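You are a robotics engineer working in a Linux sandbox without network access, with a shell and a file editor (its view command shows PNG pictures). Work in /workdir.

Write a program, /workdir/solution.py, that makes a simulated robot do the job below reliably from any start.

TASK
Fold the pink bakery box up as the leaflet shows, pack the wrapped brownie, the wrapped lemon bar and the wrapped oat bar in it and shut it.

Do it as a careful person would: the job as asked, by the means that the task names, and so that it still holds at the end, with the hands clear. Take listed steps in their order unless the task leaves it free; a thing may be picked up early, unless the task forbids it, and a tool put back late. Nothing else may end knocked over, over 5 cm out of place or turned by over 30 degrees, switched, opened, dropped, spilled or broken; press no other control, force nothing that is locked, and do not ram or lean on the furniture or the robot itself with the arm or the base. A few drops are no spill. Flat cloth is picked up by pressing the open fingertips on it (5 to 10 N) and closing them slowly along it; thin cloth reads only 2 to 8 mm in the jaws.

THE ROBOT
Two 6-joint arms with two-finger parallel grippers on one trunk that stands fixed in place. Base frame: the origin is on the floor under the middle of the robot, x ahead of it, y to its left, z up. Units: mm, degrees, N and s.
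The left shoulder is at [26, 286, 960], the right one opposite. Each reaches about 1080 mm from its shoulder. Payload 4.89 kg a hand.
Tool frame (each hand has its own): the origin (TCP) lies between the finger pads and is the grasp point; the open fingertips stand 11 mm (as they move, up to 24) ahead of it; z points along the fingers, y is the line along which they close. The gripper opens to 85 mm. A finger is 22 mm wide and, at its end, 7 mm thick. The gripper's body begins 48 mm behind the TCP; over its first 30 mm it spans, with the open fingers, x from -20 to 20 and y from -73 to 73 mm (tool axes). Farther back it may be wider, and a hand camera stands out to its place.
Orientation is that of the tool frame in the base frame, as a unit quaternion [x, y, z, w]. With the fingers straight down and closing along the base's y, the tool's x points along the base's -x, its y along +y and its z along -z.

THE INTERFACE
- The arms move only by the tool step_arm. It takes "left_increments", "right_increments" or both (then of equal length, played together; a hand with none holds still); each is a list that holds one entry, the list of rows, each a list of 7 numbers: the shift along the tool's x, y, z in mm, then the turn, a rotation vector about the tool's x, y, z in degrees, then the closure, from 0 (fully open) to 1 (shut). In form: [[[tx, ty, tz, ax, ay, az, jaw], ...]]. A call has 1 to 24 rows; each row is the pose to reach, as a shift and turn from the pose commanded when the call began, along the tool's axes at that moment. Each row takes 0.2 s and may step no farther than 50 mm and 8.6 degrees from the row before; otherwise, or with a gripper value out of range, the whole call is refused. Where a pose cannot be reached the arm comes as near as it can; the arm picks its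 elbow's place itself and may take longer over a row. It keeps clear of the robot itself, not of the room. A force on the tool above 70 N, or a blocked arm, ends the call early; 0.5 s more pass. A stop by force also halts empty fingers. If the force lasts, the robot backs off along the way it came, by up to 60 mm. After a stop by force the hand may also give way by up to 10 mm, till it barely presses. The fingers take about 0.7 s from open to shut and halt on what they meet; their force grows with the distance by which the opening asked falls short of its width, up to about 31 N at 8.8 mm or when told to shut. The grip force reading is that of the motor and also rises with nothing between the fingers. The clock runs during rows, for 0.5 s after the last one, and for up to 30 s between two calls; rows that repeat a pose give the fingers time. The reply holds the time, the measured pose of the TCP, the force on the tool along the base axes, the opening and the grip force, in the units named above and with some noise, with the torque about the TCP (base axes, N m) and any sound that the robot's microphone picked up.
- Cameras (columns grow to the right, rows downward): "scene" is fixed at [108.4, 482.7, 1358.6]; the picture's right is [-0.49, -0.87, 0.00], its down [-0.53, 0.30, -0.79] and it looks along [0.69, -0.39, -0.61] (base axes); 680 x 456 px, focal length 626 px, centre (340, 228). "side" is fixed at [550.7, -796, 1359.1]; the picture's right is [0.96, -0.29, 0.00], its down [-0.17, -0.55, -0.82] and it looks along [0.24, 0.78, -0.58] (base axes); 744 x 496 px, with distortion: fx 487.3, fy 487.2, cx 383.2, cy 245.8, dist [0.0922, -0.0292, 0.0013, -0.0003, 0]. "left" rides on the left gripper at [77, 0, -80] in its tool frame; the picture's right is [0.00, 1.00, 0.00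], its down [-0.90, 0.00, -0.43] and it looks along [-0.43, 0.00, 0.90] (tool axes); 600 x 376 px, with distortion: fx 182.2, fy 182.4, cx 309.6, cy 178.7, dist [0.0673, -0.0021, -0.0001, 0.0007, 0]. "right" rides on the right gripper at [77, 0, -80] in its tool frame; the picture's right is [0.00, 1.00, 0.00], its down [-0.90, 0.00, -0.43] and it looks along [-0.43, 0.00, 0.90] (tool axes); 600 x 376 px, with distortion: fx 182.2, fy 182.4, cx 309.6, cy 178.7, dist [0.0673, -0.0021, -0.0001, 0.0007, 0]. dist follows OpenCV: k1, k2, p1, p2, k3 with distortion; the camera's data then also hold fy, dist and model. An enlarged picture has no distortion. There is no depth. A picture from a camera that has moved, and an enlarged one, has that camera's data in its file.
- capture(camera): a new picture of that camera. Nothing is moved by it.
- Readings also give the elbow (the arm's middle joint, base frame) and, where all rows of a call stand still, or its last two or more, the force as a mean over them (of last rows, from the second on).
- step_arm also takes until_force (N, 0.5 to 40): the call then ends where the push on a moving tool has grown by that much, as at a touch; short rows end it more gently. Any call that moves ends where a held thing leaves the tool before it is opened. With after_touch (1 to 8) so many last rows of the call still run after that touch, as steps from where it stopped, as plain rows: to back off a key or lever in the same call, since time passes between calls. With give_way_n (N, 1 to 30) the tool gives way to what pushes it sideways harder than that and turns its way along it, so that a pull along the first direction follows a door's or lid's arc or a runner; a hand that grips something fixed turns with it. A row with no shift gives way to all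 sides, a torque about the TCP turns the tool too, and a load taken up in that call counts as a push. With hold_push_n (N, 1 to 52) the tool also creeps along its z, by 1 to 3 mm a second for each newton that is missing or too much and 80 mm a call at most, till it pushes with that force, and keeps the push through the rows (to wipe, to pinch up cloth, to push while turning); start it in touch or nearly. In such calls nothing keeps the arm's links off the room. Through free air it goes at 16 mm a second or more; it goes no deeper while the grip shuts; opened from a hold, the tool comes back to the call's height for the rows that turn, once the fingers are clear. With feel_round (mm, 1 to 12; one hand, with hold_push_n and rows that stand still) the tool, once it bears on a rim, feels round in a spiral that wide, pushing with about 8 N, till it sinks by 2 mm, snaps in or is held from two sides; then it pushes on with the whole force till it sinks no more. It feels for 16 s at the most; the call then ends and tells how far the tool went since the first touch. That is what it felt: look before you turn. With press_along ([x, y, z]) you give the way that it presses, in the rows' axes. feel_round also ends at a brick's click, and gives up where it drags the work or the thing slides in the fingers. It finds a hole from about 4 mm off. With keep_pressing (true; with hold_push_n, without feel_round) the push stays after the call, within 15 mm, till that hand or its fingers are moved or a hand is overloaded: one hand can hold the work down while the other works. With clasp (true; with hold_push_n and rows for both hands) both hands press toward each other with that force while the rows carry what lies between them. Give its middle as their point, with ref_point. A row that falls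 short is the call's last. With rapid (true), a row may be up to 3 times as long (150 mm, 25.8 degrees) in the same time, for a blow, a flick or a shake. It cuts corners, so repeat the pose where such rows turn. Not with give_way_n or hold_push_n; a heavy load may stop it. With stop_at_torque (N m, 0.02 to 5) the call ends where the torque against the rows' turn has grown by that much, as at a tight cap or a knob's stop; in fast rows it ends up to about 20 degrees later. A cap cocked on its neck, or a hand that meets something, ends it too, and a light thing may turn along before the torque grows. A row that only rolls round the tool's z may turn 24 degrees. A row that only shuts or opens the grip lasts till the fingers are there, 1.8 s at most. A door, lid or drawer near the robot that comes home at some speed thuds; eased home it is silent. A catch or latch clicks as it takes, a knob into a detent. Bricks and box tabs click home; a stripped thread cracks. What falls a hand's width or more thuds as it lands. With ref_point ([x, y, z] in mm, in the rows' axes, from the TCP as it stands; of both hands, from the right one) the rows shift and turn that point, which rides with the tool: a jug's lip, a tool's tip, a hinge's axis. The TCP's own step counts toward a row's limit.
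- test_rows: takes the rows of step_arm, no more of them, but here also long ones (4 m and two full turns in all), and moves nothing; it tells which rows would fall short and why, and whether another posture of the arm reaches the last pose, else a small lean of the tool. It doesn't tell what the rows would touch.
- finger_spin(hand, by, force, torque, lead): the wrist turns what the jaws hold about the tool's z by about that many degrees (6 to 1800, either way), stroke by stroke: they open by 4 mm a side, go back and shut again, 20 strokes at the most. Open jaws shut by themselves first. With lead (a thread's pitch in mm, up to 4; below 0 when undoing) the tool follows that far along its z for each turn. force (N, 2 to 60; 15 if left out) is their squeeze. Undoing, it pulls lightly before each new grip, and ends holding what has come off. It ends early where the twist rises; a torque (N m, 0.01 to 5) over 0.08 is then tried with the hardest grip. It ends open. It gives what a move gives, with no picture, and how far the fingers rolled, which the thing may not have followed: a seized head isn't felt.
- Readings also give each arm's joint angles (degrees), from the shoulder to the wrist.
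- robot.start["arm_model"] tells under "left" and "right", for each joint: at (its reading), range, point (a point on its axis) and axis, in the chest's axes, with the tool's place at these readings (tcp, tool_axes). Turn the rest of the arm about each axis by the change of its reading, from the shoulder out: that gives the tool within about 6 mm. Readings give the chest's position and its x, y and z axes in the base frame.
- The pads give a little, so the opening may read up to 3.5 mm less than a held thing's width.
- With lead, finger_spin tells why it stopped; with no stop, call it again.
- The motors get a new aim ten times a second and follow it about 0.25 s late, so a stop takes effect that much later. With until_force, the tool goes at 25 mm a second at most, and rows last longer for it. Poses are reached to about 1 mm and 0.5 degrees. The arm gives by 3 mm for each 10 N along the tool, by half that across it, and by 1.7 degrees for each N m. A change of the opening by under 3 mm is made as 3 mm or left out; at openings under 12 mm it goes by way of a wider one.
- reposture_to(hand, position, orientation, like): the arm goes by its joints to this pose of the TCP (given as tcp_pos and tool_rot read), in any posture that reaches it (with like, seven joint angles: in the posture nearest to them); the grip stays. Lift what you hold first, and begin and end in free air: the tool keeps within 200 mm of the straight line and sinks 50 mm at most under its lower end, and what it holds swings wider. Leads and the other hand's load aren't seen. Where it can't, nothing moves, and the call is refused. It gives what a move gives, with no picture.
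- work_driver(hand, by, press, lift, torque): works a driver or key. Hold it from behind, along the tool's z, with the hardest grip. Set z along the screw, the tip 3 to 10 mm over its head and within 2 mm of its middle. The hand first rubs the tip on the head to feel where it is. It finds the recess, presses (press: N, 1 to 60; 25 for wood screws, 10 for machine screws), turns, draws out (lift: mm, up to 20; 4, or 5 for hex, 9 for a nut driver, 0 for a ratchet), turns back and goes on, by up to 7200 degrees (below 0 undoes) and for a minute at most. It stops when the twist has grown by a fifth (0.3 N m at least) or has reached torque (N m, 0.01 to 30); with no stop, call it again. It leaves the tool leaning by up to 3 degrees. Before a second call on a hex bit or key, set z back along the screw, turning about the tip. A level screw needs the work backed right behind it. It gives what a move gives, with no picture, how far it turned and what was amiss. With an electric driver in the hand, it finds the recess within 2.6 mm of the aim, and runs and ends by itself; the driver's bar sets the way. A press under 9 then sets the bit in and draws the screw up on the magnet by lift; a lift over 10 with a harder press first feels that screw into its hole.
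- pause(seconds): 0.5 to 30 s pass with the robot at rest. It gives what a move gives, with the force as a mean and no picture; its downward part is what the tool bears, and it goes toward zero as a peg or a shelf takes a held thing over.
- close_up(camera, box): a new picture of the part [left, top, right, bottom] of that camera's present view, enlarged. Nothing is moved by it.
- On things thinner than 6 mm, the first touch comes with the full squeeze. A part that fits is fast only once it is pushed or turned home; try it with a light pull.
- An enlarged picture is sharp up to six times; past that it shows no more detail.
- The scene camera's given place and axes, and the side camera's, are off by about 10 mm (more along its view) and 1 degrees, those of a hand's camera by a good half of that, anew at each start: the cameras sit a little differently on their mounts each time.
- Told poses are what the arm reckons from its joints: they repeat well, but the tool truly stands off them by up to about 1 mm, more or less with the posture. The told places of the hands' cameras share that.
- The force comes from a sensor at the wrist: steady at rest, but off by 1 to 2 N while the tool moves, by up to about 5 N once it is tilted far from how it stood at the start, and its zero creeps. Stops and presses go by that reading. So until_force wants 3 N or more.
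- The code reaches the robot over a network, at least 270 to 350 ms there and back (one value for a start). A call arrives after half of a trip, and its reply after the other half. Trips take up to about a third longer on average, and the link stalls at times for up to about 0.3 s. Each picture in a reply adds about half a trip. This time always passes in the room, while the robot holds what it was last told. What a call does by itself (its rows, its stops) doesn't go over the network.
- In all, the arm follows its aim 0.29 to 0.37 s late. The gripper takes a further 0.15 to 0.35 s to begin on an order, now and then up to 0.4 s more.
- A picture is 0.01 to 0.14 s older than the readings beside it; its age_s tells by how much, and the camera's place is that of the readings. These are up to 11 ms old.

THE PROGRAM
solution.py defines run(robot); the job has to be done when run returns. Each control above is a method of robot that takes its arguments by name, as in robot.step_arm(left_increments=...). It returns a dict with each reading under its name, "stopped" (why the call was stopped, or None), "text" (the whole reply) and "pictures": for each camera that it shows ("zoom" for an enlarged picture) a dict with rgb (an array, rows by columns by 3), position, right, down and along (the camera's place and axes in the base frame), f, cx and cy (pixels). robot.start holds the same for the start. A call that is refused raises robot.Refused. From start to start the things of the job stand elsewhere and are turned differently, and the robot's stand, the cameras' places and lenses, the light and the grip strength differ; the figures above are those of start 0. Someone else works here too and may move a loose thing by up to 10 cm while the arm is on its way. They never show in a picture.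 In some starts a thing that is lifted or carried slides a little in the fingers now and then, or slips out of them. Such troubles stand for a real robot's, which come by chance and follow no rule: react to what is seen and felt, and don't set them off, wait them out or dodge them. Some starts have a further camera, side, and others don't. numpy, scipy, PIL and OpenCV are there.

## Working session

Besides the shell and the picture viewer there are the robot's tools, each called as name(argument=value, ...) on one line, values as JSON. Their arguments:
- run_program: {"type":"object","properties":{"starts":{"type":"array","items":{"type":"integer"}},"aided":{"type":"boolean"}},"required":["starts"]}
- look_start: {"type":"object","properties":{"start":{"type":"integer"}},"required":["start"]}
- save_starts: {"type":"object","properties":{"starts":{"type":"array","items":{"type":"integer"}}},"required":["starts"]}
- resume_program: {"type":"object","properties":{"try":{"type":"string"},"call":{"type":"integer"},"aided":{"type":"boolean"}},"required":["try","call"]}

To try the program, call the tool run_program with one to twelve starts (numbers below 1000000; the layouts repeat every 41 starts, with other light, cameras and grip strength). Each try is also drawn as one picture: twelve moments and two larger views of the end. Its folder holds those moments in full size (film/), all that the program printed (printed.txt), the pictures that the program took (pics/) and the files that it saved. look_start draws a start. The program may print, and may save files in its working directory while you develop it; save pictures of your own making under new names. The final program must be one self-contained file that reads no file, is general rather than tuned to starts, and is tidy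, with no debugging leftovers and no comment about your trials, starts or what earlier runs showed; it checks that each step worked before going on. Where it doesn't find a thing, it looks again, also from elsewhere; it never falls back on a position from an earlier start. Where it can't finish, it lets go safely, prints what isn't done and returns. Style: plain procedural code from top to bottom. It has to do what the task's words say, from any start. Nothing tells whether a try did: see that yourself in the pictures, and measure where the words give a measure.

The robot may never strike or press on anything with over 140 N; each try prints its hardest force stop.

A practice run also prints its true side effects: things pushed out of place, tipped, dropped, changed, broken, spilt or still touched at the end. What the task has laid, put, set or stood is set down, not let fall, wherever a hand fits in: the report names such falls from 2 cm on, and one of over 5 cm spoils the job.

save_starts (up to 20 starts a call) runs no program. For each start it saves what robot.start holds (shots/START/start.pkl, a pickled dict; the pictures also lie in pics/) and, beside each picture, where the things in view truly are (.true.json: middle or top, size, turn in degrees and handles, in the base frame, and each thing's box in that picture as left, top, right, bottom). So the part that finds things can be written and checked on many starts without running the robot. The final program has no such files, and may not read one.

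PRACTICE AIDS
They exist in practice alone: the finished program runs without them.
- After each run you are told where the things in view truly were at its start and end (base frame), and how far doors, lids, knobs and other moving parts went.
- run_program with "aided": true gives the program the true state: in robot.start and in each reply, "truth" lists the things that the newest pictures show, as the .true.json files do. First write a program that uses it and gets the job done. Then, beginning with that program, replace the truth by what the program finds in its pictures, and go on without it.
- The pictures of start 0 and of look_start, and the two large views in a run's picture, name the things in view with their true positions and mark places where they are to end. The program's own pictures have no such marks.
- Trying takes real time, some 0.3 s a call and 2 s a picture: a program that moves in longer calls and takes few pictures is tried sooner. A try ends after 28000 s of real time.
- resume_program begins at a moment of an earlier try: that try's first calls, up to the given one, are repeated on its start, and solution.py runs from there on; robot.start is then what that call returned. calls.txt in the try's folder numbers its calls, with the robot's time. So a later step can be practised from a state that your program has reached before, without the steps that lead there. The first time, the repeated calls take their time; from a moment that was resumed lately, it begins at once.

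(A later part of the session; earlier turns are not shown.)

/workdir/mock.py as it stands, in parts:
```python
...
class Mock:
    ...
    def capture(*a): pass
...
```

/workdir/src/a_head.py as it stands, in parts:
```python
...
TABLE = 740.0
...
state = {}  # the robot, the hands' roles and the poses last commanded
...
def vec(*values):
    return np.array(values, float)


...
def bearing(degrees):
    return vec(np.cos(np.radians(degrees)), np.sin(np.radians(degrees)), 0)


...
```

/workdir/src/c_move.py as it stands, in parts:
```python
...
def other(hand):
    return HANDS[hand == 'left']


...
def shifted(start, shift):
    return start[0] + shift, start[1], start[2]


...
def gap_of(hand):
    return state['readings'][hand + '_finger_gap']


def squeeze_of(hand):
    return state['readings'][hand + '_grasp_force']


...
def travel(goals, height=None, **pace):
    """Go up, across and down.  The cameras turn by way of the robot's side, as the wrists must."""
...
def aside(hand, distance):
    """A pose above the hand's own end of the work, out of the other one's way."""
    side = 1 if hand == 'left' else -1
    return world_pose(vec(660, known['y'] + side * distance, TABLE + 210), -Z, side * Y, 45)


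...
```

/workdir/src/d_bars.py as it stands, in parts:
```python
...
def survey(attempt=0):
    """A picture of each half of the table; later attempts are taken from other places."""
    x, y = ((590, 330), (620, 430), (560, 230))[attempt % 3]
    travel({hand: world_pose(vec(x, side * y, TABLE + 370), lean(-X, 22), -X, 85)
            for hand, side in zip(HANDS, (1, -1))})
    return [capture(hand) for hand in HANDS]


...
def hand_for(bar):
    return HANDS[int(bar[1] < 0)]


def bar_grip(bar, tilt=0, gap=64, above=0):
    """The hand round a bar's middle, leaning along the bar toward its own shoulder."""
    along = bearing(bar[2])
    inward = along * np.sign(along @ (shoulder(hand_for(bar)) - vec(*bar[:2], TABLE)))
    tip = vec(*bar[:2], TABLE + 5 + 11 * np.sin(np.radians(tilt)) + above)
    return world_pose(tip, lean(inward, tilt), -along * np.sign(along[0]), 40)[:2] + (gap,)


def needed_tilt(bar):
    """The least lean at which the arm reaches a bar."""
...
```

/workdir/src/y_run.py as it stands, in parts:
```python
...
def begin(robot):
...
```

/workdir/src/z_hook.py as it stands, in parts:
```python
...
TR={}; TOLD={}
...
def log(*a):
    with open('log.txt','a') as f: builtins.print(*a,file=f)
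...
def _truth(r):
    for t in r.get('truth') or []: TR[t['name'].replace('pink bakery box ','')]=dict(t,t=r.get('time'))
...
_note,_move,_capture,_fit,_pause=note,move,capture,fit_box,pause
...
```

```bash
cd /workdir && cat dev/r.py; cat src/z_hook.py; cat mk.sh mkr.py lg.sh ed.py; ls runs | tail -20
```

```text
def run(robot):
    begin(robot); _truth(robot.start)
    survey()
    bars={n.split()[1]:vec(*t['centre'][:2],t['yaw']) for n,t in TR.items() if n.startswith('wrapped')}
    def go(hand,gaps):
        t=state['readings']['time']; _move({hand:[(None,None,g) for g in gaps]})
        return f"{gap_of(hand)}/{squeeze_of(hand)}({state['readings']['time']-t:.1f})"
    P={'A':[[42.5]*4+[38.3]*6],'B':[[42.5]*4,[38.3]],'C':[[38.3]],'D':[[41.6]*4,[38.3]*6],'E':[[44]*4,[39]*6]}
    for name,bar in bars.items():
        hand=hand_for(bar)
        travel({other(hand): aside(other(hand), 400)})
        for _ in range(2):
            travel({hand:bar_grip(bar,needed_tilt(bar),85,60)}); capture(hand)
            t=[t for n,t in TR.items() if n.startswith('wrapped '+name)][0]; bar[:]=*t['centre'][:2],t['yaw']
        travel({hand:bar_grip(bar,needed_tilt(bar),66,22)},TABLE+80)
        _move({hand:[bar_grip(bar,needed_tilt(bar),66,0)]},mm=5)
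        for k in range(4):
            s=''
            for p in 'EDBAC':
                go(hand,[47]*4)
                s+=f' {p}:'+' '.join(go(hand,g) for g in P[p])
            log('G',name,s)
        go(hand,[66]*3)
        capture(hand); log([t for n,t in TR.items() if n.startswith('wrapped '+name)][0])
        _move({hand:[shifted(state[hand],100*Z)]})


# ================================================================ DEV HOOK
from PIL import Image
import pickle
TR={}; TOLD={}
import builtins
def log(*a):
    with open('log.txt','a') as f: builtins.print(*a,file=f)
def print(*a):
    log('>>>',*a); builtins.print(*a)
def _truth(r):
    for t in r.get('truth') or []: TR[t['name'].replace('pink bakery box ','')]=dict(t,t=r.get('time'))
def _angles():
    o={k:t['now'] for k,t in TR.items() if 'now' in t and abs(t['now']-TOLD.get(k,0))>1.2}
    TOLD.update(o)
    return ' '.join(''.join(w[0] for w in k.split()).upper()+f'={v:.0f}' for k,v in o.items())
def _extra(r):
    s=' | '.join(l for l in r['text'].split('\n') if not l.startswith(('time','left_','right_','chest','left joints','right joints')))
    return s.replace('the force on the tool changed by as much as was asked','touch').replace('the held thing left the tool; the commanded pose is now the measured one','LEFT')[:state.get('w',60)]
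import sys
def _where():
    f=sys._getframe(2); n=[]
    while f and len(n)<4: n.append(f.f_code.co_name); f=f.f_back
    return [x for x in n if x not in ('move','_move','press','<genexpr>')][:2]
_note,_move,_capture,_fit,_pause=note,move,capture,fit_box,pause
def note(r):
    _truth(r); state['last']=r; return _note(r)
def _rep(hs,w,goal=None):
    r=state['last']; s=f"[{state['robot']._n} {r['time']:.0f}s {w[0]}]"
    for h in hs:
        s+=f" {h[0].upper()}{np.round(tip_of(h),1).tolist()}".replace(', ',',')
        if goal and goal[h][-1][0] is not None:
            e=measured(h)[0]-goal[h][-1][0]
            if np.abs(e).max()>2: s+=f" e={np.round(e@box_frame()[1]).astype(int).tolist()}".replace(', ',',')
        s+=f" F={np.round(force_on(h),1).tolist()} g={gap_of(h)}/{r.get(h+'_grasp_force')}".replace(', ',',')
    log(s,_extra(r),_angles())
def move(paths,*a,**k):
    w=_where()
    try: return _move(paths,*a,**k)
    finally:
        if 'last' in state and (w[0] not in ('travel','release','hold_down') or state['last']['stopped'] and 'left the' not in state['last']['text'] or 'reach' in state['last']['text'] or 'hold_push_n' in k): _rep(paths,w,paths)
def pause(s):
    _pause(s); _rep(HANDS,['pause'])
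NP=[0]
def capture(hand):
    r=state['robot'].capture(camera=hand); _truth(r); NP[0]+=1
    p=r['pictures'][hand]; pickle.dump((p,hand,dict(known),state['mirror'],r.get('truth'),_where()),open(f'c{NP[0]:02d}.pkl','wb'))
    return dict(classify(p,hand),n=NP[0])
def true_place():
    b=TR.get('pink bakery box')
    if not b: return None
    c=vec(*b['centre']); a=known['heading']+wrap(b['yaw']+90-known['heading'],180)
    return vec(c[0],c[1],a)
def fit_box(pics,names):
    q=_fit(pics,names); t=true_place()
    cr={n:round(known[n]) for n in names if n in PANELS}
    log(f"fit#{[p['n'] for p in pics]} q={q:.2f} {np.round(box_place(),1).tolist()} err={None if t is None else np.round(box_place()-t,1).tolist()}",cr or '',np.round([known[n] for n in names if ' shift ' in n or ' turn ' in n],1).tolist() or '',_angles())
    p=pics[-1]; im=cv2.resize(p['rgb'],None,fx=2,fy=2,interpolation=cv2.INTER_CUBIC)
    for o in box_outlines(p): cv2.polylines(im,[np.round((o*2+.5)*8).astype(np.int32)],True,(0,255,0),1,cv2.LINE_AA,3)
    Image.fromarray(im).save(f"f{p['n']:02d}.jpg",quality=85)
    return q
_find=find_bars
def find_bars(pic,*a):
    bars=_find(pic,*a); T=[np.r_[t['centre'][:2],t['yaw']] for n,t in TR.items() if n.startswith('wrapped')]
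    o=''
    for b in bars:
        o+=f' {np.round(b).astype(int).tolist()}'
        if T:
            e=min(T,key=lambda t:np.hypot(*(t-b)[:2])); o+=f"e({b[0]-e[0]:.0f},{b[1]-e[1]:.0f},{wrap(b[2]-e[2],180):.0f})"
    log(f"bars#{pic['n']}",o); return bars
def snap(name,at=(0,0,30),size=400,cam='side'):
    rb=state['robot']; c=state.setdefault('cams',{}).get(cam) or rb.start.get('pictures',{}).get(cam)
    if c is None: c=rb.capture(camera=cam)['pictures'][cam]
    state['cams'][cam]=c
    d=to_world(at)-c['position']; z=d@c['along']
    u=c['cx']+c['f']*(d@c['right'])/z; v=c['cy']+c['f']*(d@c['down'])/z; w=size/2*c['f']/z
    H,W=c['rgb'].shape[:2]
    try: r=rb.close_up(camera=cam,box=[int(max(0,u-w)),int(max(0,v-w*.67)),int(min(W,u+w)),int(min(H,v+w*.67))])
    except Exception as e: log('snap',e); return
    _truth(r); NP[0]+=1; Image.fromarray(r['pictures']['zoom']['rgb']).save(f"s{NP[0]:02d}_{name}.png"); log('snap',name,_angles())
def true_bars():
    log('true bars',{n.split()[1]:(np.round(to_box(t['centre'])).tolist(),round(wrap(t['yaw']-known['heading'],180)),t.get('tilt')) for n,t in TR.items() if n.startswith('wrapped')})
_sc=search_crease
def search_crease(pic,name):
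    _sc(pic,name)
    if _where()[0]=='stand_back_wall': log('crease',name,known[name])
def _wrapstage(name):
    f=globals()[name]
    def g(*a,**k):
        log(f"=== {name} at call {state['robot']._n} t={state['readings']['time']:.0f}")
        pickle.dump((dict(known),{k:v for k,v in state.items() if k not in('robot','survey','last','readings','cams')}),open(f"st{state['robot']._n}.pkl",'wb'))
        try: return f(*a,**k)
        finally:
            try: snap(name,(0,60,30),560,'side' if 'side' in state['robot'].start.get('pictures',{}) else 'scene')
            except Exception as e: log('snap failed',e)
    globals()[name]=g
for _n in 'fold_sides fold_ears fold_front stand_back_wall fold_wings fold_flap pack shut_lid'.split(): _wrapstage(_n)
_holds=holds_bar
def holds_bar(*a):
    r=_holds(*a); log('holds',r); true_bars(); return r
#!/bin/bash
# mk.sh dev : main + hook + dev/r.py ; mk.sh hook : main + hook ; mk.sh : main only
cd /workdir
case "$1" in
dev) cat src/[a-y]_*.py src/z_hook.py dev/r.py > solution.py;;
hook) cat src/[a-y]_*.py src/z_hook.py > solution.py;;
*) cat src/[a-y]_*.py > solution.py;;
esac
python3 -m py_compile solution.py
# mkr.py try call 'code'  -> dev/r.py
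import pickle,sys,numpy as np
tr,call,code=sys.argv[1:4]
k,s=pickle.load(open(f'runs/{tr}/st{call}.pkl','rb'))
st=pickle.load(open('shots/3/start.pkl','rb'))
body='\n'.join('    '+l for l in code.split('\n'))
open('dev/r.py','w').write(f'''
def run(robot):
    robot.start.setdefault('arm_model',{st['arm_model']!r})
    begin(robot); _truth(robot.start)
    k,s=pickle.loads({pickle.dumps((k,s))!r})
    known.update(k); state.update(s)
{body}
''')
#!/bin/bash
# lg.sh run from_pattern to_pattern
awk -v a="$2" -v b="$3" '$0~a{on=1} on&&$0~b&&!($0~a){exit} on' runs/$1/log.txt | grep -v "^snap" | sed 's/stopped in row [0-9]* ([a-z]* hand): //; s/; the commanded pose now//; s/  */ /g' | cut -c1-${4:-190}
def sub(f,a,b):
    f='/workdir/src/'+{'a':'a_head','b':'b_see','c':'c_move','d':'d_bars','e':'e_fold','f':'f_pack','y':'y_run','z':'z_hook'}[f]+'.py'
    s=open(f).read(); assert s.count(a)==1,(f,a,s.count(a)); open(f,'w').write(s.replace(a,b))
def fun(f,name,new):
    """replace a top-level function"""
    import re
    f='/workdir/src/'+{'a':'a_head','b':'b_see','c':'c_move','d':'d_bars','e':'e_fold','f':'f_pack','y':'y_run','z':'z_hook'}[f]+'.py'
    s=open(f).read(); i=s.index(f'\ndef {name}(')+1; j=s.index('\n\n\n',i)
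    open(f,'w').write(s[:i]+new.strip('\n')+s[j:] if new else s[:i]+s[j+3:])
034_start31
034_start35
034_start7
034_start9
035_start7
036_start7
037_start7
038_start1
038_start12
038_start13
038_start14
038_start16
038_start2
038_start20
038_start35
038_start5
038_start9
039_start1
039_start14
039_start9
```

```bash
cd /workdir && cat src/b_see.py
```

```text
# ---------------------------------------------------------------- seeing

def mount(hand):
    """The names of a hand camera's three shifts and three turns."""
    return [f'{hand} {kind} {axis}' for kind in ('shift', 'turn') for axis in 'xyz']


def classify(pic, hand):
    """Add the wood's colour and a map: 1 for pink card, -1 for the rest, 0 for black fingers."""
    smooth = cv2.GaussianBlur(pic['rgb'].astype(np.float32), (0, 0), 1.0)
    red, green, blue = np.moveaxis(np.log(smooth + 8), 2, 0)
    magenta, warmth, lit = red + blue - 2 * green, red - blue, smooth[..., 0] > 45
    wood = lit & (warmth >= np.percentile(warmth[lit], 75))
    colour = np.median(smooth[wood], axis=0)
    black = (smooth[..., 0] < 0.36 * colour[0]).astype(np.uint8)
    black = cv2.dilate(cv2.erode(black, np.ones((7, 7))), np.ones((13, 13)))
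    pink = np.where(magenta > np.median(magenta[wood]) + 0.11, 1, -1) * (black == 0)
    return dict(pic, hand=hand, smooth=smooth, wood=colour, pink=pink.astype(np.float32))


def capture(hand):
    return classify(state['robot'].capture(camera=hand)['pictures'][hand], hand)


def camera(pic):
    """A picture's place and axes, corrected for its camera's mount."""
    error = vec(*(known[name] for name in mount(pic['hand'])))
    axes = np.column_stack([pic['right'], pic['down'], pic['along']])
    return (pic['position'] + axes @ error[:3],
            axes @ Rotation.from_rotvec(np.radians(error[3:])).as_matrix())


def project(pic, points):
    eye, axes = camera(pic)
    seen = (points - eye) @ axes
    x, y = np.moveaxis(seen[..., :2] / np.maximum(seen[..., 2:], 1), -1, 0)
    k1, k2, p1, p2, k3 = pic.get('dist', np.zeros(5))
    r2 = np.minimum(x * x + y * y, 6)
    gain = 1 + r2 * (k1 + r2 * (k2 + r2 * k3))
    x, y = (x * gain + 2 * p1 * x * y + p2 * (r2 + 2 * x * x),
            y * gain + 2 * p2 * x * y + p1 * (r2 + 2 * y * y))
    pixels = np.stack([pic['f'] * x + pic['cx'], pic.get('fy', pic['f']) * y + pic['cy']], -1)
    return np.clip(pixels - 0.5, -3000, 3000)


def sample(image, pixels):
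    return cv2.remap(image, pixels.astype(np.float32), None, cv2.INTER_LINEAR)


def grid(middle, half_x, half_y, step, height):
    """Points of a level plane: x grows with the column, y with the row."""
    x, y = np.meshgrid(np.arange(-half_x, half_x + 1, step), np.arange(-half_y, half_y + 1, step))
    return np.dstack([middle[0] + x, middle[1] + y, np.full(x.shape, TABLE + height)])


def filled(outlines, shape):
    mask = np.zeros(shape, np.float32)
    for outline in outlines:
        cv2.fillPoly(mask, [np.round(outline * 8).astype(np.int32)], 1, shift=3)
    return mask


def box_outlines(pic):
    rims = box_rims(camera(pic)[0])
    return np.split(project(pic, np.vstack(rims)), np.cumsum([len(rim) for rim in rims])[:-1])


def search_box(pics, headings):
    """Place the box roughly: slide its shadow, cast from the camera, over the pink seen."""
    step, half = 5, 90
    plane = grid((750, 0), 300 + step * half, 450 + step * half, step, 3)
    seen = sum(sample(pic['pink'], project(pic, plane)) for pic in pics)
    eye, best = camera(pics[0])[0], (-np.inf,)
    for known['heading'] in headings:
        shadows = [eye + (rim - eye) * (eye[2] - TABLE - 3) / (eye[2] - rim[:, 2:])
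                   for rim in box_rims()]
        shape = filled([(s[:, :2] - box_place()[:2]) / step + half for s in shadows],
                       (2 * half + 1, 2 * half + 1))
        pattern = 2 * shape - cv2.dilate(shape, np.ones((7, 7)))
        _, score, _, (col, row) = cv2.minMaxLoc(cv2.matchTemplate(seen, pattern, cv2.TM_CCORR))
        best = max(best, (score, *plane[row + half, col + half, :2], known['heading']))
    known.update(zip(PLACE, best[1:]))


def search_crease(pic, name):
    """Take the angle of a crease at which the box covers most pink and least else."""
    expected, best = known[name], (-np.inf,)
    for known[name] in range(0, 121, 4):
        cover = (filled(box_outlines(pic), pic['pink'].shape) * pic['pink']).sum()
        best = max(best, (cover - 0.5 * abs(known[name] - expected), known[name]))
    known[name] = best[1]


def match_edges(pic, reach):
    """Pair points of the box's silhouette with the card's edge within `reach` pixels."""
    outlines = box_outlines(pic)
    normals = []
    for outline in outlines:
        along = np.roll(outline, -1, 0) - np.roll(outline, 1, 0)
        outward = np.sign(cv2.contourArea(outline.astype(np.float32), True))
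        normals.append(outward * along[:, ::-1] * (1, -1))
    points, normals = np.vstack(outlines), np.vstack(normals)
    normals /= np.linalg.norm(normals, axis=1, keepdims=True) + 1e-9
    offsets = np.arange(-reach - 3, reach + 3.1, 0.5)
    lines = points[:, None] + offsets[:, None] * normals[:, None]
    model = sample(filled(outlines, pic['pink'].shape), lines)
    pink, colour = sample(pic['pink'], lines), sample(pic['smooth'], lines)
    visible = ((model[:, (offsets >= 1.5) & (offsets <= 5)].max(1) == 0)
               & (model[:, offsets == -2.5][:, 0] > 0.9)
               & (np.abs(pink[:, np.abs(offsets) <= 4]).max(1) > 0.9)
               & ((pink[:, np.abs(offsets) <= 4] == 0).sum(1) == 0))
    index, edges = [], []
    for i in np.flatnonzero(visible):
        drop = np.convolve(pink[i], [-1] * 6 + [0] + [1] * 6, 'valid') / 12
        k = np.argmax(drop - 0.01 * np.abs(offsets[6:-6]))
        if drop[k] > 0.6:
            run = colour[i, k:k + 13] - colour[i, k + 12]
            share = np.clip(run @ run[0] / (run[0] @ run[0] + 1e-9), 0, 1)
            index.append(i)
            edges.append(points[i] + normals[i] * (offsets[k] + 0.5 * share.sum() - 0.25))
    return index, np.reshape(edges, (-1, 2)), normals[index], visible.sum()


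def fit_box(pics, names):
    """Fit the named values to the card's edges; give the share of the silhouette that agrees."""
    def misfit():
        return np.concatenate([((np.vstack(box_outlines(pic))[index] - edges) * normals).sum(1)
                               for pic, (index, edges, normals, _) in zip(pics, matches)])

    spread = vec(*(0.5 if ' turn ' in name else 5 if ' shift ' in name else 10 for name in names))
    start = vec(*(known[name] for name in names))
    for reach in (10, 7, 5, 3, 3, 3):
        matches = [match_edges(pic, reach) for pic in pics]
        errors, slopes = misfit(), []
        for name in names:
            known[name] += 0.05
            slopes.append((misfit() - errors) / 0.05)
            known[name] -= 0.05
        slopes, now = np.array(slopes), vec(*(known[name] for name in names))
        weighted = slopes / (1 + (errors * 4 / reach) ** 2)
        change = np.linalg.solve(weighted @ slopes.T + np.diag(4 / spread ** 2),
                                 weighted @ errors + 4 * (now - start) / spread ** 2)
        known.update(zip(names, now - change))
    return (np.abs(misfit()) < 1.5).sum() / max(40, sum(match[3] for match in matches))


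def bar_corners(bar, margin=0):
    along, across = bearing(bar[2]) * (50 + margin), bearing(bar[2] + 90) * (20 + margin)
    return vec(bar[0], bar[1], TABLE) + [along + across, along - across, -along - across,
                                         across - along]


def match_outline(shade, seen, step):
    """For each point of a top view: how well a bar's outline round it lies on edges, and how turned."""
    half, headings, scores = 56 // step, np.arange(0, 180, 2), []
    slopes = np.stack(np.gradient(shade, step, axis=(1, 0)), -1)
    for heading in headings:
        corners = np.round(8 * (bar_corners((0, 0, heading))[:, :2] / step + half)).astype(int)
        scores.append(0)
        for k, weight in enumerate((1 / 3, 2 / 3)):  # the ends, then the sides
            lines = cv2.polylines(np.zeros((2 * half + 1,) * 2, np.float32),
                                  [corners[[k, k + 1]], corners[[k + 2, k - 1]]], False, 1, shift=3)
            edges = np.linalg.norm(slopes @ bearing(heading + 90 * k)[:2], axis=2) / 0.06
            scores[-1] += weight * cv2.filter2D(np.tanh(edges) * seen, -1, lines / lines.sum())
    return np.max(scores, axis=0), headings[np.argmax(scores, axis=0)]


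def find_bars(pic, middle, half_x, half_y):
    """The bars (x, y, heading) that lie flat: outlines round a bright band, on wood or card."""
    step, edge = 2, 38
    plane = grid(middle, half_x + step * edge, half_y + step * edge, step, 17)
    pixels = project(pic, plane)
    colour, pink = sample(pic['smooth'], pixels), sample(pic['pink'], pixels)
    red, green, blue = np.moveaxis(np.log((colour + 8) / (pic['wood'] + 8)), 2, 0)
    fingers = (pink == 0) & (pixels[..., 1] > 320 - 1.7 * np.abs(pixels[..., 0] - pic['cx']))
    seen = cv2.erode((~fingers & (colour[..., 0] > 0)).astype(np.uint8), np.ones((5, 5)))
    wood = (pink < 0) & (blue - red < 0.42)
    ground = cv2.medianBlur(np.where(wood, colour[..., 1], pic['wood'][1]).astype(np.uint8), 75)
    bright = (pink < 0) & (colour[..., 1] + 8 > 1.42 * (ground + 8.0))
    bright = cv2.morphologyEx(bright.astype(np.float32), cv2.MORPH_CLOSE, np.ones((5, 5)))
    scores, headings = match_outline(np.dstack([green, 2 * (blue - red)]), seen, step)
    scores *= cv2.blur(bright, (11, 11))
    bars = []
    while scores.max() > 0.6:
        spot = np.unravel_index(scores.argmax(), scores.shape)
        bar = vec(*plane[spot][:2], headings[spot])
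        inner, outer = (filled([(bar_corners(bar, margin) - plane[0, 0])[:, :2] / step],
                               wood.shape) > 0 for margin in (10, 26))
        ring = outer & ~inner
        score = scores[spot] - 0.5 * ((seen == 0) | (pink < 0) & ~wood)[ring].mean()
        if score > 0.6 and (np.abs(bar[:2] - middle[:2]) < (half_x, half_y)).all():
            bars.append(bar)
        scores[inner] = 0
    return bars
```

```bash
cd /workdir && for s in 1 9 14; do echo == $s; grep -E "^G|^\{" runs/039_start$s/log.txt | cut -c1-260; done; cat gr.py
```

```text
== 1
G brownie  E:44.0/0.0(1.8) 39.6/0.4(2.6) D:41.2/0.1(2.2) 38.8/0.1(2.2) B:42.4/0.1(2.3) 38.8/0.6(1.6) A:36.8/1.7(4.0) C:36.8/1.4(1.8)
G brownie  E:44.0/0.1(1.8) 39.2/1.4(2.4) D:42.0/0.1(2.0) 38.4/0.9(2.2) B:42.4/0.2(2.3) 38.8/1.2(1.5) A:36.8/1.5(3.6) C:36.8/1.0(1.8)
G brownie  E:44.0/0.0(1.8) 39.2/1.1(2.6) D:42.0/0.0(2.0) 38.4/0.9(2.2) B:42.4/0.1(2.2) 38.8/0.8(1.8) A:38.8/1.1(3.8) C:36.8/1.4(1.6)
G brownie  E:43.5/0.1(1.8) 39.2/0.8(2.6) D:42.0/0.0(2.2) 38.4/1.1(2.1) B:42.4/0.1(2.0) 38.8/1.3(1.9) A:36.8/1.2(3.4) C:37.2/0.9(1.6)
{'name': 'wrapped brownie', 'centre': [735.0, -432.0, 749.0], 'size': [100.0, 40.0, 18.0], 'yaw': -66.0, 'tilt': 0, 'foot_top_z': [740.0, 758.0], 't': None}
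G lemon  E:44.0/0.0(1.8) 39.6/1.4(2.6) D:41.6/0.0(2.2) 39.2/2.8(2.2) B:42.0/0.1(2.0) 39.2/3.5(1.9) A:39.2/3.6(3.4) C:39.2/4.0(1.6)
G lemon  E:44.0/0.0(1.8) 39.6/1.9(2.5) D:41.6/0.2(2.2) 39.2/2.6(2.2) B:42.0/0.1(2.4) 39.2/3.4(1.9) A:39.2/4.1(3.6) C:39.2/3.8(1.5)
G lemon  E:44.0/0.1(1.7) 39.6/1.8(2.6) D:41.6/0.1(2.2) 39.2/2.8(2.2) B:42.0/0.0(2.2) 39.2/3.6(1.9) A:39.2/3.7(3.6) C:39.2/3.3(1.6)
G lemon  E:44.0/0.0(1.8) 39.6/1.5(2.4) D:41.6/0.1(2.2) 39.2/3.0(2.2) B:42.0/0.0(2.0) 39.2/3.4(1.9) A:39.2/3.2(3.6) C:39.2/3.7(1.6)
{'name': 'wrapped lemon bar', 'centre': [887.0, -385.0, 749.0], 'size': [100.0, 40.0, 18.0], 'yaw': -19.0, 'tilt': 0, 'foot_top_z': [740.0, 758.0], 't': None}
G oat  E:44.4/0.1(1.8) 39.6/1.1(2.4) D:41.6/0.1(2.2) 39.2/2.1(2.2) B:42.0/0.1(2.0) 39.2/3.2(1.9) A:37.9/0.0(6.7) C:37.9/0.1(1.6)
G oat  E:44.0/0.0(1.7) 39.2/0.0(2.6) D:42.0/0.0(2.2) 37.9/0.1(2.2) B:43.3/0.0(2.2) 37.9/0.1(1.4) A:37.9/0.0(3.6) C:37.9/0.0(1.5)
G oat  E:44.0/0.0(1.8) 39.2/0.0(2.6) D:42.0/0.0(2.2) 37.9/0.0(2.2) B:43.3/0.0(2.0) 37.9/0.0(1.6) A:37.9/0.1(3.8) C:37.9/0.1(1.4)
G oat  E:44.0/0.0(1.8) 39.2/0.2(2.6) D:42.0/0.0(2.0) 37.9/0.1(2.2) B:43.3/0.0(2.2) 37.9/0.1(1.4) A:37.9/0.0(3.6) C:37.9/0.0(1.5)
{'name': 'wrapped oat bar', 'centre': [680.0, 301.0, 749.0], 'size': [100.0, 40.0, 18.0], 'yaw': -21.0, 'tilt': 0, 'foot_top_z': [740.0, 758.0], 't': None}
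== 9
G brownie  E:44.0/0.0(1.8) 39.5/1.2(2.3) D:41.5/0.0(1.9) 38.8/0.9(2.1) B:42.8/0.0(1.9) 40.0/0.0(3.3) A:38.8/0.1(3.8) C:38.8/0.1(1.7)
G brownie  E:44.0/0.1(1.8) 38.8/0.0(2.5) D:42.0/0.1(2.1) 38.8/0.0(2.1) B:42.8/0.0(1.8) 38.8/0.1(1.6) A:38.8/0.0(3.5) C:38.8/0.1(1.3)
G brownie  E:44.0/0.1(1.7) 38.8/0.1(2.5) D:42.0/0.0(2.1) 38.8/0.1(2.2) B:42.8/0.0(1.9) 38.8/0.0(1.5) A:38.8/0.1(3.5) C:38.8/0.0(1.5)
G brownie  E:44.0/0.1(1.7) 38.8/0.0(2.5) D:42.0/0.1(2.1) 38.8/0.1(2.1) B:42.8/0.1(2.1) 38.8/0.0(1.5) A:38.8/0.0(3.5) C:38.8/0.1(1.5)
{'name': 'wrapped brownie', 'centre': [641.0, -441.0, 749.0], 'size': [100.0, 40.0, 18.0], 'yaw': 75.0, 'tilt': 0, 'foot_top_z': [740.0, 758.0], 't': None}
G lemon  E:43.5/0.0(1.7) 39.5/1.8(2.3) D:41.5/0.0(2.0) 39.5/2.3(2.3) B:42.5/0.0(2.1) 39.5/2.7(1.8) A:39.5/2.4(3.3) C:39.2/2.6(1.6)
G lemon  E:44.5/0.1(1.7) 39.5/0.7(2.5) D:41.5/0.1(2.1) 39.5/2.2(2.1) B:42.5/0.1(2.1) 39.5/2.2(1.7) A:39.5/2.1(3.3) C:39.2/2.3(1.6)
G lemon  E:44.5/0.0(1.7) 39.5/1.3(2.5) D:41.5/0.1(2.2) 39.5/2.0(2.1) B:42.5/0.1(1.9) 39.5/2.0(1.7) A:39.5/2.1(3.2) C:39.2/2.5(1.5)
G lemon  E:44.5/0.0(1.7) 39.5/1.0(2.5) D:41.5/0.0(2.0) 39.5/2.1(2.1) B:42.5/0.1(2.1) 39.5/2.5(1.7) A:39.5/2.7(3.1) C:39.2/2.8(1.6)
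{'name': 'wrapped lemon bar', 'centre': [884.0, -519.0, 749.0], 'size': [100.0, 40.0, 18.0], 'yaw': -136.0, 'tilt': 0, 'foot_top_z': [740.0, 758.0], 't': None}
G oat  E:44.5/0.1(1.7) 39.5/0.6(2.6) D:41.5/0.1(2.1) 39.5/1.8(2.2) B:42.5/0.0(2.1) 39.2/1.8(1.7) A:39.2/2.2(3.2) C:39.2/2.4(1.5)
G oat  E:44.0/0.2(1.7) 39.5/0.7(2.4) D:41.5/0.1(1.9) 39.2/1.6(2.1) B:42.5/0.0(2.1) 39.2/2.0(1.8) A:39.2/2.9(3.3) C:39.2/2.4(1.6)
G oat  E:44.0/0.0(1.7) 39.5/1.4(2.5) D:41.5/0.1(2.1) 39.2/1.5(2.2) B:42.5/0.1(2.1) 39.2/2.4(1.8) A:39.2/2.4(3.3) C:39.2/2.0(1.5)
G oat  E:44.0/0.1(1.8) 39.5/1.2(2.4) D:41.5/0.1(1.9) 39.2/1.7(2.1) B:42.5/0.1(1.9) 39.2/1.9(1.7) A:39.2/2.7(3.5) C:39.2/2.2(1.5)
{'name': 'wrapped oat bar', 'centre': [697.0, 299.0, 749.0], 'size': [100.0, 40.0, 18.0], 'yaw': 121.0, 'tilt': 0, 'foot_top_z': [740.0, 758.0], 't': None}
== 14
G brownie  E:44.5/0.2(1.8) 39.2/0.1(2.5) D:41.3/0.0(2.2) 38.4/0.1(2.2) B:42.4/0.1(2.1) 38.4/0.0(1.8) A:38.4/0.0(3.2) C:38.4/0.1(1.5)
G brownie  E:44.5/0.0(1.7) 39.7/0.0(2.6) D:41.6/0.1(2.2) 38.4/0.1(2.2) B:42.4/0.1(2.0) 38.4/0.1(1.7) A:38.4/0.0(3.3) C:38.4/0.0(1.6)
G brownie  E:44.5/0.1(1.8) 39.7/0.1(2.5) D:41.6/0.1(1.9) 38.4/0.1(2.2) B:42.4/0.1(1.9) 38.4/0.0(1.7) A:38.4/0.1(3.8) C:38.4/0.0(1.6)
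G brownie  E:44.5/0.1(1.8) 39.7/0.1(2.6) D:41.6/0.0(2.2) 38.4/0.0(2.1) B:42.4/0.0(2.2) 38.4/0.0(1.4) A:38.4/0.1(3.5) C:38.4/0.0(1.6)
{'name': 'wrapped brownie', 'centre': [750.0, -414.0, 749.0], 'size': [100.0, 40.0, 18.0], 'yaw': -2.0, 'tilt': 0, 'foot_top_z': [740.0, 758.0], 't': None}
G lemon  E:44.5/0.0(1.7) 39.7/1.2(2.6) D:41.6/0.1(2.0) 39.2/3.2(4.5) B:42.9/0.0(2.0) 37.1/29.9(1.4) A:39.2/2.3(3.0) C:38.7/2.5(1.7)
G lemon  E:44.0/0.0(1.7) 39.2/0.9(2.4) D:41.3/0.1(2.1) 39.2/2.7(2.1) B:42.9/0.0(1.9) 39.2/0.9(1.4) A:39.2/2.4(3.2) C:39.2/1.1(1.5)
G lemon  E:44.5/0.1(1.8) 39.7/0.3(2.6) D:41.6/0.1(2.2) 39.2/2.3(2.2) B:42.9/0.1(2.2) 38.7/2.8(1.5) A:39.2/1.2(3.9) C:39.2/2.2(1.4)
G lemon  E:44.0/0.1(1.8) 39.2/1.3(2.6) D:41.3/0.0(2.0) 39.2/2.1(2.2) B:42.9/0.0(2.1) 39.2/1.2(1.4) A:39.2/2.3(3.1) C:39.2/1.3(1.6)
{'name': 'wrapped lemon bar', 'centre': [932.0, -378.0, 749.0], 'size': [100.0, 40.0, 18.0], 'yaw': 97.0, 'tilt': 0, 'foot_top_z': [740.0, 758.0], 't': None}
G oat  E:44.5/0.1(1.8) 39.7/1.1(2.3) D:41.6/0.0(2.1) 38.4/6.2(2.3) B:42.9/0.1(2.0) 38.7/3.0(1.3) A:38.4/0.1(6.7) C:38.4/0.0(1.6)
G oat  E:44.5/0.0(1.8) 39.7/0.1(2.6) D:41.6/0.0(2.2) 38.4/0.1(2.1) B:42.4/0.0(2.2) 38.4/0.0(1.5) A:38.4/0.0(3.4) C:38.4/0.1(1.6)
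G oat  E:44.5/0.1(1.8) 39.7/0.0(2.4) D:41.6/0.2(1.9) 38.4/0.0(2.2) B:42.4/0.0(2.0) 38.4/0.1(1.6) A:38.4/0.1(3.4) C:38.4/0.1(1.6)
G oat  E:44.5/0.1(1.9) 39.7/0.2(2.4) D:41.6/0.0(2.0) 38.4/0.0(2.1) B:42.4/0.1(2.2) 38.4/0.0(1.4) A:38.4/0.0(3.8) C:38.4/0.0(1.6)
{'name': 'wrapped oat bar', 'centre': [790.0, 288.0, 749.0], 'size': [100.0, 40.0, 18.0], 'yaw': 134.0, 'tilt': 0, 'foot_top_z': [740.0, 758.0], 't': None}
import re,sys,glob,ast
import numpy as np
for d in sorted(sum((glob.glob(a) for a in sys.argv[1:]),[])):
    L=open(d+'/log.txt').read().split('\n'); cur=[]
    for i,l in enumerate(L):
        m=re.match(r'\[(\d+) \d+s (pick_up|carry|set_down)\] \w\[(.*?)\].* g=([\d.]+)/([\d.]+)',l)
        if m:
            g=float(m[4])
            if g<43: cur.append(f"{m[2][0]}{g}/{m[5]}"); pos=np.array(eval(m[3]))
            if m[2]=='set_down' and g>43 and cur:
                print(d[5:],name,' '.join(cur)); cur=[]
        if l.startswith('holds') and cur:
            t=ast.literal_eval(L[i+1][10:]) if L[i+1].startswith('true bars {') else {}
            if t:
                n=min(t,key=lambda n:np.hypot(*(np.array(t[n][0])-pos)[:2]))
                if cur[-1][0]=='p': name=n
                cur.append(f"[{l[6]} dz={t[name][0][2]-pos[2]:.0f}]")
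            else: name='?'; cur.append(f'[{l[6]}]')
        if l.startswith('>>>') and cur: print(d[5:],name,' '.join(cur),l); cur=[]
```

```bash
cd /workdir && python3 gr.py 'runs/038*' | cut -c1-220; grep -c . runs/039_start1/calls.txt; sed -n 20,40p runs/039_start1/calls.txt | cut -c1-200
```

```text
038_start1 oat p39.2/2.8 p39.2/2.7 [T dz=3] c39.2/2.8 [T dz=3] s39.2/3.3
038_start1 brownie p38.8/1.3 p36.0/2.5 p36.0/2.2 [T dz=4] c36.0/2.4 [T dz=3] s36.0/3.1
038_start1 lemon p38.8/0.8 p37.7/1.5 p37.7/2.0 [T dz=5] c37.7/2.3 [T dz=5] s37.7/1.9
038_start1 oat p38.8/0.0 p37.9/0.4 p37.9/0.4 [T dz=4] c37.9/1.5 [T dz=4] s37.9/0.7
038_start12 oat p39.6/2.2 p39.6/1.6 [T dz=3] c39.6/2.6 [T dz=4] s39.6/2.0
038_start12 lemon p39.6/2.7 p39.6/2.2 [T dz=4] c39.6/2.0 [T dz=4] s39.6/2.1
038_start12 brownie p38.4/0.6 p36.7/1.1 p36.7/1.3 [T dz=5] c36.7/1.7 [T dz=5] s36.7/1.5
038_start12 oat p38.8/4.0 p38.8/3.6 [T dz=4] c38.8/3.9 [T dz=3] s38.8/3.5
038_start13 brownie p38.8/1.4 p37.2/1.3 p37.2/1.0 [T dz=4] c37.2/0.7 [T dz=4] s37.2/1.1
038_start13 oat p39.2/1.9 p39.2/2.1 [T dz=4] c39.2/2.4 [T dz=-1] s39.2/1.9
038_start13 brownie p37.2/1.3 p37.2/1.2 [T dz=2] c37.2/0.5 [T dz=-2] s37.2/1.3
038_start13 lemon p39.2/3.0 p39.2/3.1 [T dz=4] c39.2/2.5 [T dz=4] s39.2/2.8
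038_start14 oat p39.2/2.4 p39.2/2.6 [T dz=3] c39.2/2.1 [T dz=4] s39.2/2.2
038_start14 lemon p39.2/1.7 p39.2/1.7 [T dz=4] c39.2/1.3 [T dz=4] s39.2/1.2
038_start14 brownie p38.4/0.7 p35.5/1.8 p35.5/2.2 [T dz=4] c35.5/1.8 [T dz=5] s35.5/2.1
038_start14 oat p38.7/0.0 p36.8/0.1 p36.8/0.2 [F dz=-38] s36.8/0.2
038_start14 oat p38.1/0.1 p37.1/1.2 p36.8/0.0 [F dz=-38] s36.8/0.1
038_start14 oat p38.1/0.2 p36.8/0.0 p36.8/0.2 [F dz=-38] s36.8/0.1
038_start14 oat p38.7/0.1 p36.8/0.0 p36.8/0.1 [F dz=-38] s36.8/0.1
038_start14 oat p38.1/0.1 p36.8/0.0 p36.8/0.1 [F dz=-38] s36.8/0.0
038_start14 oat p38.1/0.0 p36.8/0.1 p36.8/0.0 [F dz=-38] s36.8/0.0
038_start14 oat p38.7/0.1 p36.8/0.0 p36.8/0.2 [F dz=-38] s36.8/0.0
038_start14 oat p38.4/0.1 p37.1/0.0 p37.1/0.1 [F dz=-38] s37.1/0.1
038_start14 oat p38.4/0.0 p36.5/0.4 p36.5/1.0 [T dz=4] c36.8/1.0 [T dz=3] s36.5/0.4
038_start16 brownie p37.1/1.4 p37.1/1.0 [T dz=5] c37.1/1.3 [T dz=5] s37.1/1.1
038_start16 lemon p39.7/3.5 p39.1/2.9 [T dz=5] c39.1/3.3 [T dz=5] s39.1/2.5
038_start16 oat p39.1/3.5 p39.1/2.9 [T dz=4] c39.1/2.6 [T dz=4] s39.1/2.9
038_start2 lemon p39.2/2.3 p39.2/2.2 [T dz=4] c39.2/2.2 [T dz=4] s39.2/2.4
038_start2 lemon p39.2/2.1 p39.2/1.9 [T dz=5] c38.3/0.2 [F dz=-41] >>> a bar slipped out of the fingers.
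038_start2 lemon p39.2/2.0 p39.2/2.5 [T dz=2] c39.2/2.0 [T dz=3] s39.2/2.6
038_start2 brownie p38.3/0.6 p36.4/1.7 p36.4/1.9 [T dz=3] c36.4/1.2 [T dz=3] s36.4/1.2
038_start2 oat p38.3/0.0 p37.6/0.5 p37.6/0.5 [T dz=4] c37.6/0.4 [T dz=4] s37.6/0.6
038_start20 oat p39.3/2.4 p39.3/1.9 [T dz=4] c39.3/2.6 [T dz=4] s39.3/1.8
038_start20 brownie p38.7/0.7 p37.2/1.3 p37.2/0.2 [T dz=4] c37.2/1.1 [T dz=4] s37.2/1.1
038_start20 lemon p39.6/2.9 p39.6/2.6 [T dz=4] c39.6/3.2 [T dz=4] s39.6/2.4
038_start35 brownie p38.5/0.8 p35.9/2.1 p35.9/1.5 [T dz=4] c35.9/2.1 [T dz=4] s35.9/2.0
038_start35 oat p39.3/2.8 p39.3/1.9 [T dz=4] c39.3/2.4 [T dz=4] s39.3/2.2
038_start35 brownie p38.5/0.8 p36.9/0.4 p36.9/0.2 [T dz=-3] c36.9/0.0 [F dz=-40] >>> a bar slipped out of the fingers.
038_start35 brownie p38.5/0.0 p37.7/0.1 p37.2/0.0 [F dz=-36] s37.2/0.1
038_start35 brownie p38.5/0.1 p37.7/0.7 p37.2/0.0 [F dz=-38] s37.2/0.2
038_start35 brownie p38.5/0.1 p36.4/0.3 p36.9/1.1 [T dz=-4] c36.4/0.1 [F dz=-41] >>> a bar slipped out of the fingers.
038_start35 brownie p38.5/0.0 p37.7/0.5 p37.2/0.0 [F dz=-38] s37.2/0.1
038_start35 brownie p38.5/0.0 p37.7/0.0 p37.2/0.1 [F dz=-38] s37.2/0.3
038_start35 brownie p38.5/0.1 p36.9/1.0 p36.4/0.3 [T dz=-2] c36.4/0.2 [F dz=-40] >>> a bar slipped out of the fingers.
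038_start35 brownie p38.5/0.1 p37.7/0.9 p37.2/0.0 [F dz=-38] s37.2/0.1
038_start35 brownie p38.5/0.0 p37.7/0.5 p37.2/0.1 [F dz=-37] s37.2/0.3
038_start35 brownie p38.5/0.0 p36.4/1.0 p36.4/0.7 [T dz=-0] c36.4/0.1 [F dz=-40] >>> a bar slipped out of the fingers.
038_start35 brownie p38.5/0.4 p37.7/0.8 p37.2/0.1 [F dz=-38] s37.2/0.1
038_start35 brownie p38.5/0.1 p37.7/1.3 p37.2/0.1 [F dz=-38] s37.2/0.1
038_start35 brownie p38.5/0.0 p36.9/0.7 p36.4/0.8 [T dz=-3] c36.4/0.1 [F dz=-41] >>> a bar slipped out of the fingers.
038_start35 brownie p38.5/0.0 p37.7/0.5 p37.2/0.0 [F dz=-36] s37.7/0.1
038_start35 brownie p38.5/0.1 p37.7/0.4 p37.2/0.0 [F dz=-37] s37.2/0.4
038_start35 brownie p38.5/0.1 p36.9/0.4 p36.4/0.7 [T dz=2] c36.4/0.1 [F dz=-41] >>> a bar slipped out of the fingers.
038_start35 brownie p38.5/0.2 p37.2/0.5 p37.2/0.1 [F dz=-38] s37.7/1.0
038_start35 brownie p38.5/0.0 p37.7/0.4 p37.2/0.0 [F dz=-38] s37.2/0.4
038_start35 brownie p38.5/0.1 p36.9/1.2 p36.9/1.1 [T dz=2] c36.4/0.1 [F dz=-40] >>> a bar slipped out of the fingers.
038_start35 brownie p38.5/0.0 p37.7/0.3 p37.2/0.1 [F dz=-40] s37.2/0.0
038_start35 brownie p38.5/0.5 p36.9/1.4 p36.4/0.9 [T dz=-4] c36.4/0.1 [F dz=-9] >>> a bar slipped out of the fingers.
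038_start5 lemon p39.6/2.2 p39.6/1.8 [T dz=4] c39.6/2.4 [T dz=4] s39.6/2.3
038_start5 lemon p39.6/2.5 p39.6/2.6 [T dz=4] c39.6/2.4 [T dz=4] s39.6/3.3
038_start5 brownie p38.8/0.2 p37.6/0.7 p37.6/0.8 [T dz=4] c37.6/0.6 [T dz=4] s37.6/1.6
038_start5 oat p39.6/2.3 p39.3/2.2 [T dz=4] c39.3/2.4 [T dz=4] s39.3/2.0
038_start9 brownie p38.8/1.1 p37.5/1.1 p37.5/0.4 [T dz=2] c37.5/0.9 [T dz=-4] s37.5/1.0
038_start9 oat p39.2/2.1 p39.2/2.3 [T dz=5] c39.2/2.1 [T dz=4] s39.2/2.0
038_start9 oat p38.8/1.7 p38.0/1.9 p38.0/2.1 [T dz=4] c38.0/1.6 [T dz=4] s38.0/2.2
038_start9 brownie p38.5/0.1 p35.5/0.7 p35.5/1.0 [T dz=5] c35.5/0.1 [T dz=5] s35.5/0.4
038_start9 lemon p39.5/1.8 p39.5/1.9 [T dz=7] c39.5/2.3 [T dz=7] s39.5/2.0
190
20 38.3 s step_arm
21 42.3 s step_arm
22 44.5 s step_arm
23 46.3 s step_arm
24 48.5 s step_arm
25 50.3 s step_arm
26 52.7 s step_arm
27 54.9 s step_arm
28 56.9 s step_arm
29 59.1 s step_arm
30 61.2 s step_arm
31 63.5 s step_arm
32 65.0 s step_arm
33 67.2 s step_arm
34 70.8 s step_arm
35 73.0 s step_arm
36 74.8 s step_arm
37 77.0 s step_arm
38 78.8 s step_arm
39 81.4 s step_arm
40 83.4 s step_arm
```

```bash
cd /workdir && cat > dev/r.py <<'EOF'

def run(robot):
    begin(robot); _truth(robot.start)
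    survey()
    rng=np.random.default_rng(1)
    bars={n.split()[1]:vec(*t['centre'][:2],t['yaw']) for n,t in TR.items() if n.startswith('wrapped')}
    def go(hand,gaps,dz=0):
        t=state['readings']['time']; p=state[hand][0]
        _move({hand:[(p+Z*dz*(i+1),None,g) for i,g in enumerate(gaps)]})
        return f"{gap_of(hand)}/{squeeze_of(hand)}({state['readings']['time']-t:.1f})"
    P={'A':([[42.5]*4+[38.3]*6],0),'M':([[42.5]*4,[38.3]*5],-0.35),'E':([[44]*4,[39]*6],0),'C':([[38.3]*5],-0.35)}
    for name,bar in bars.items():
        hand=hand_for(bar)
        travel({other(hand): aside(other(hand), 400)})
        for _ in range(3):
            travel({hand:bar_grip(bar,needed_tilt(bar),85,50)}); capture(hand)
            t=[t for n,t in TR.items() if n.startswith('wrapped '+name)][0]; bar[:]=*t['centre'][:2],t['yaw']
        tilt=needed_tilt(bar)
        travel({hand:bar_grip(bar,tilt,66,22)},TABLE+80)
        _move({hand:[bar_grip(bar,tilt,66,3)]},mm=5)
        for pats in ('EEEE','MMMM','CCCC','AAAA'):
            s=''
            for i,p in enumerate(pats):
                b=bar+np.r_[bearing(bar[2]+90)[:2]*rng.uniform(-1.5,1.5),rng.uniform(-2,2)]
                go(hand,[50]*2)
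                _move({hand:[bar_grip(b,tilt,47,3 if P[p][1] else 0)]*3})
                s+=f' {p}:'+[go(hand,g,P[p][1]) for g in P[p][0]][-1]
                if p=='E' and i==1:
                    at=state[hand]
                    _move({hand:[shifted(at,42*Z)]*2},mm=7)
                    _move({hand:[shifted(at,42*Z+bearing(bar[2])*d) for d in (40,-40,0,0)]},mm=20)
                    capture(hand); t=[t for n,t in TR.items() if n.startswith('wrapped '+name)][0]
                    s+=f" [z={t['centre'][2]-749:.0f} t={t['tilt']} {gap_of(hand)}/{squeeze_of(hand)}]"
                    _move({hand:[shifted(at,1*Z)]},mm=5)
            log('G',name,s)
        go(hand,[66]*3)
        _move({hand:[shifted(state[hand],100*Z)]})
EOF
./mk.sh dev
```

```text
(no output)
```

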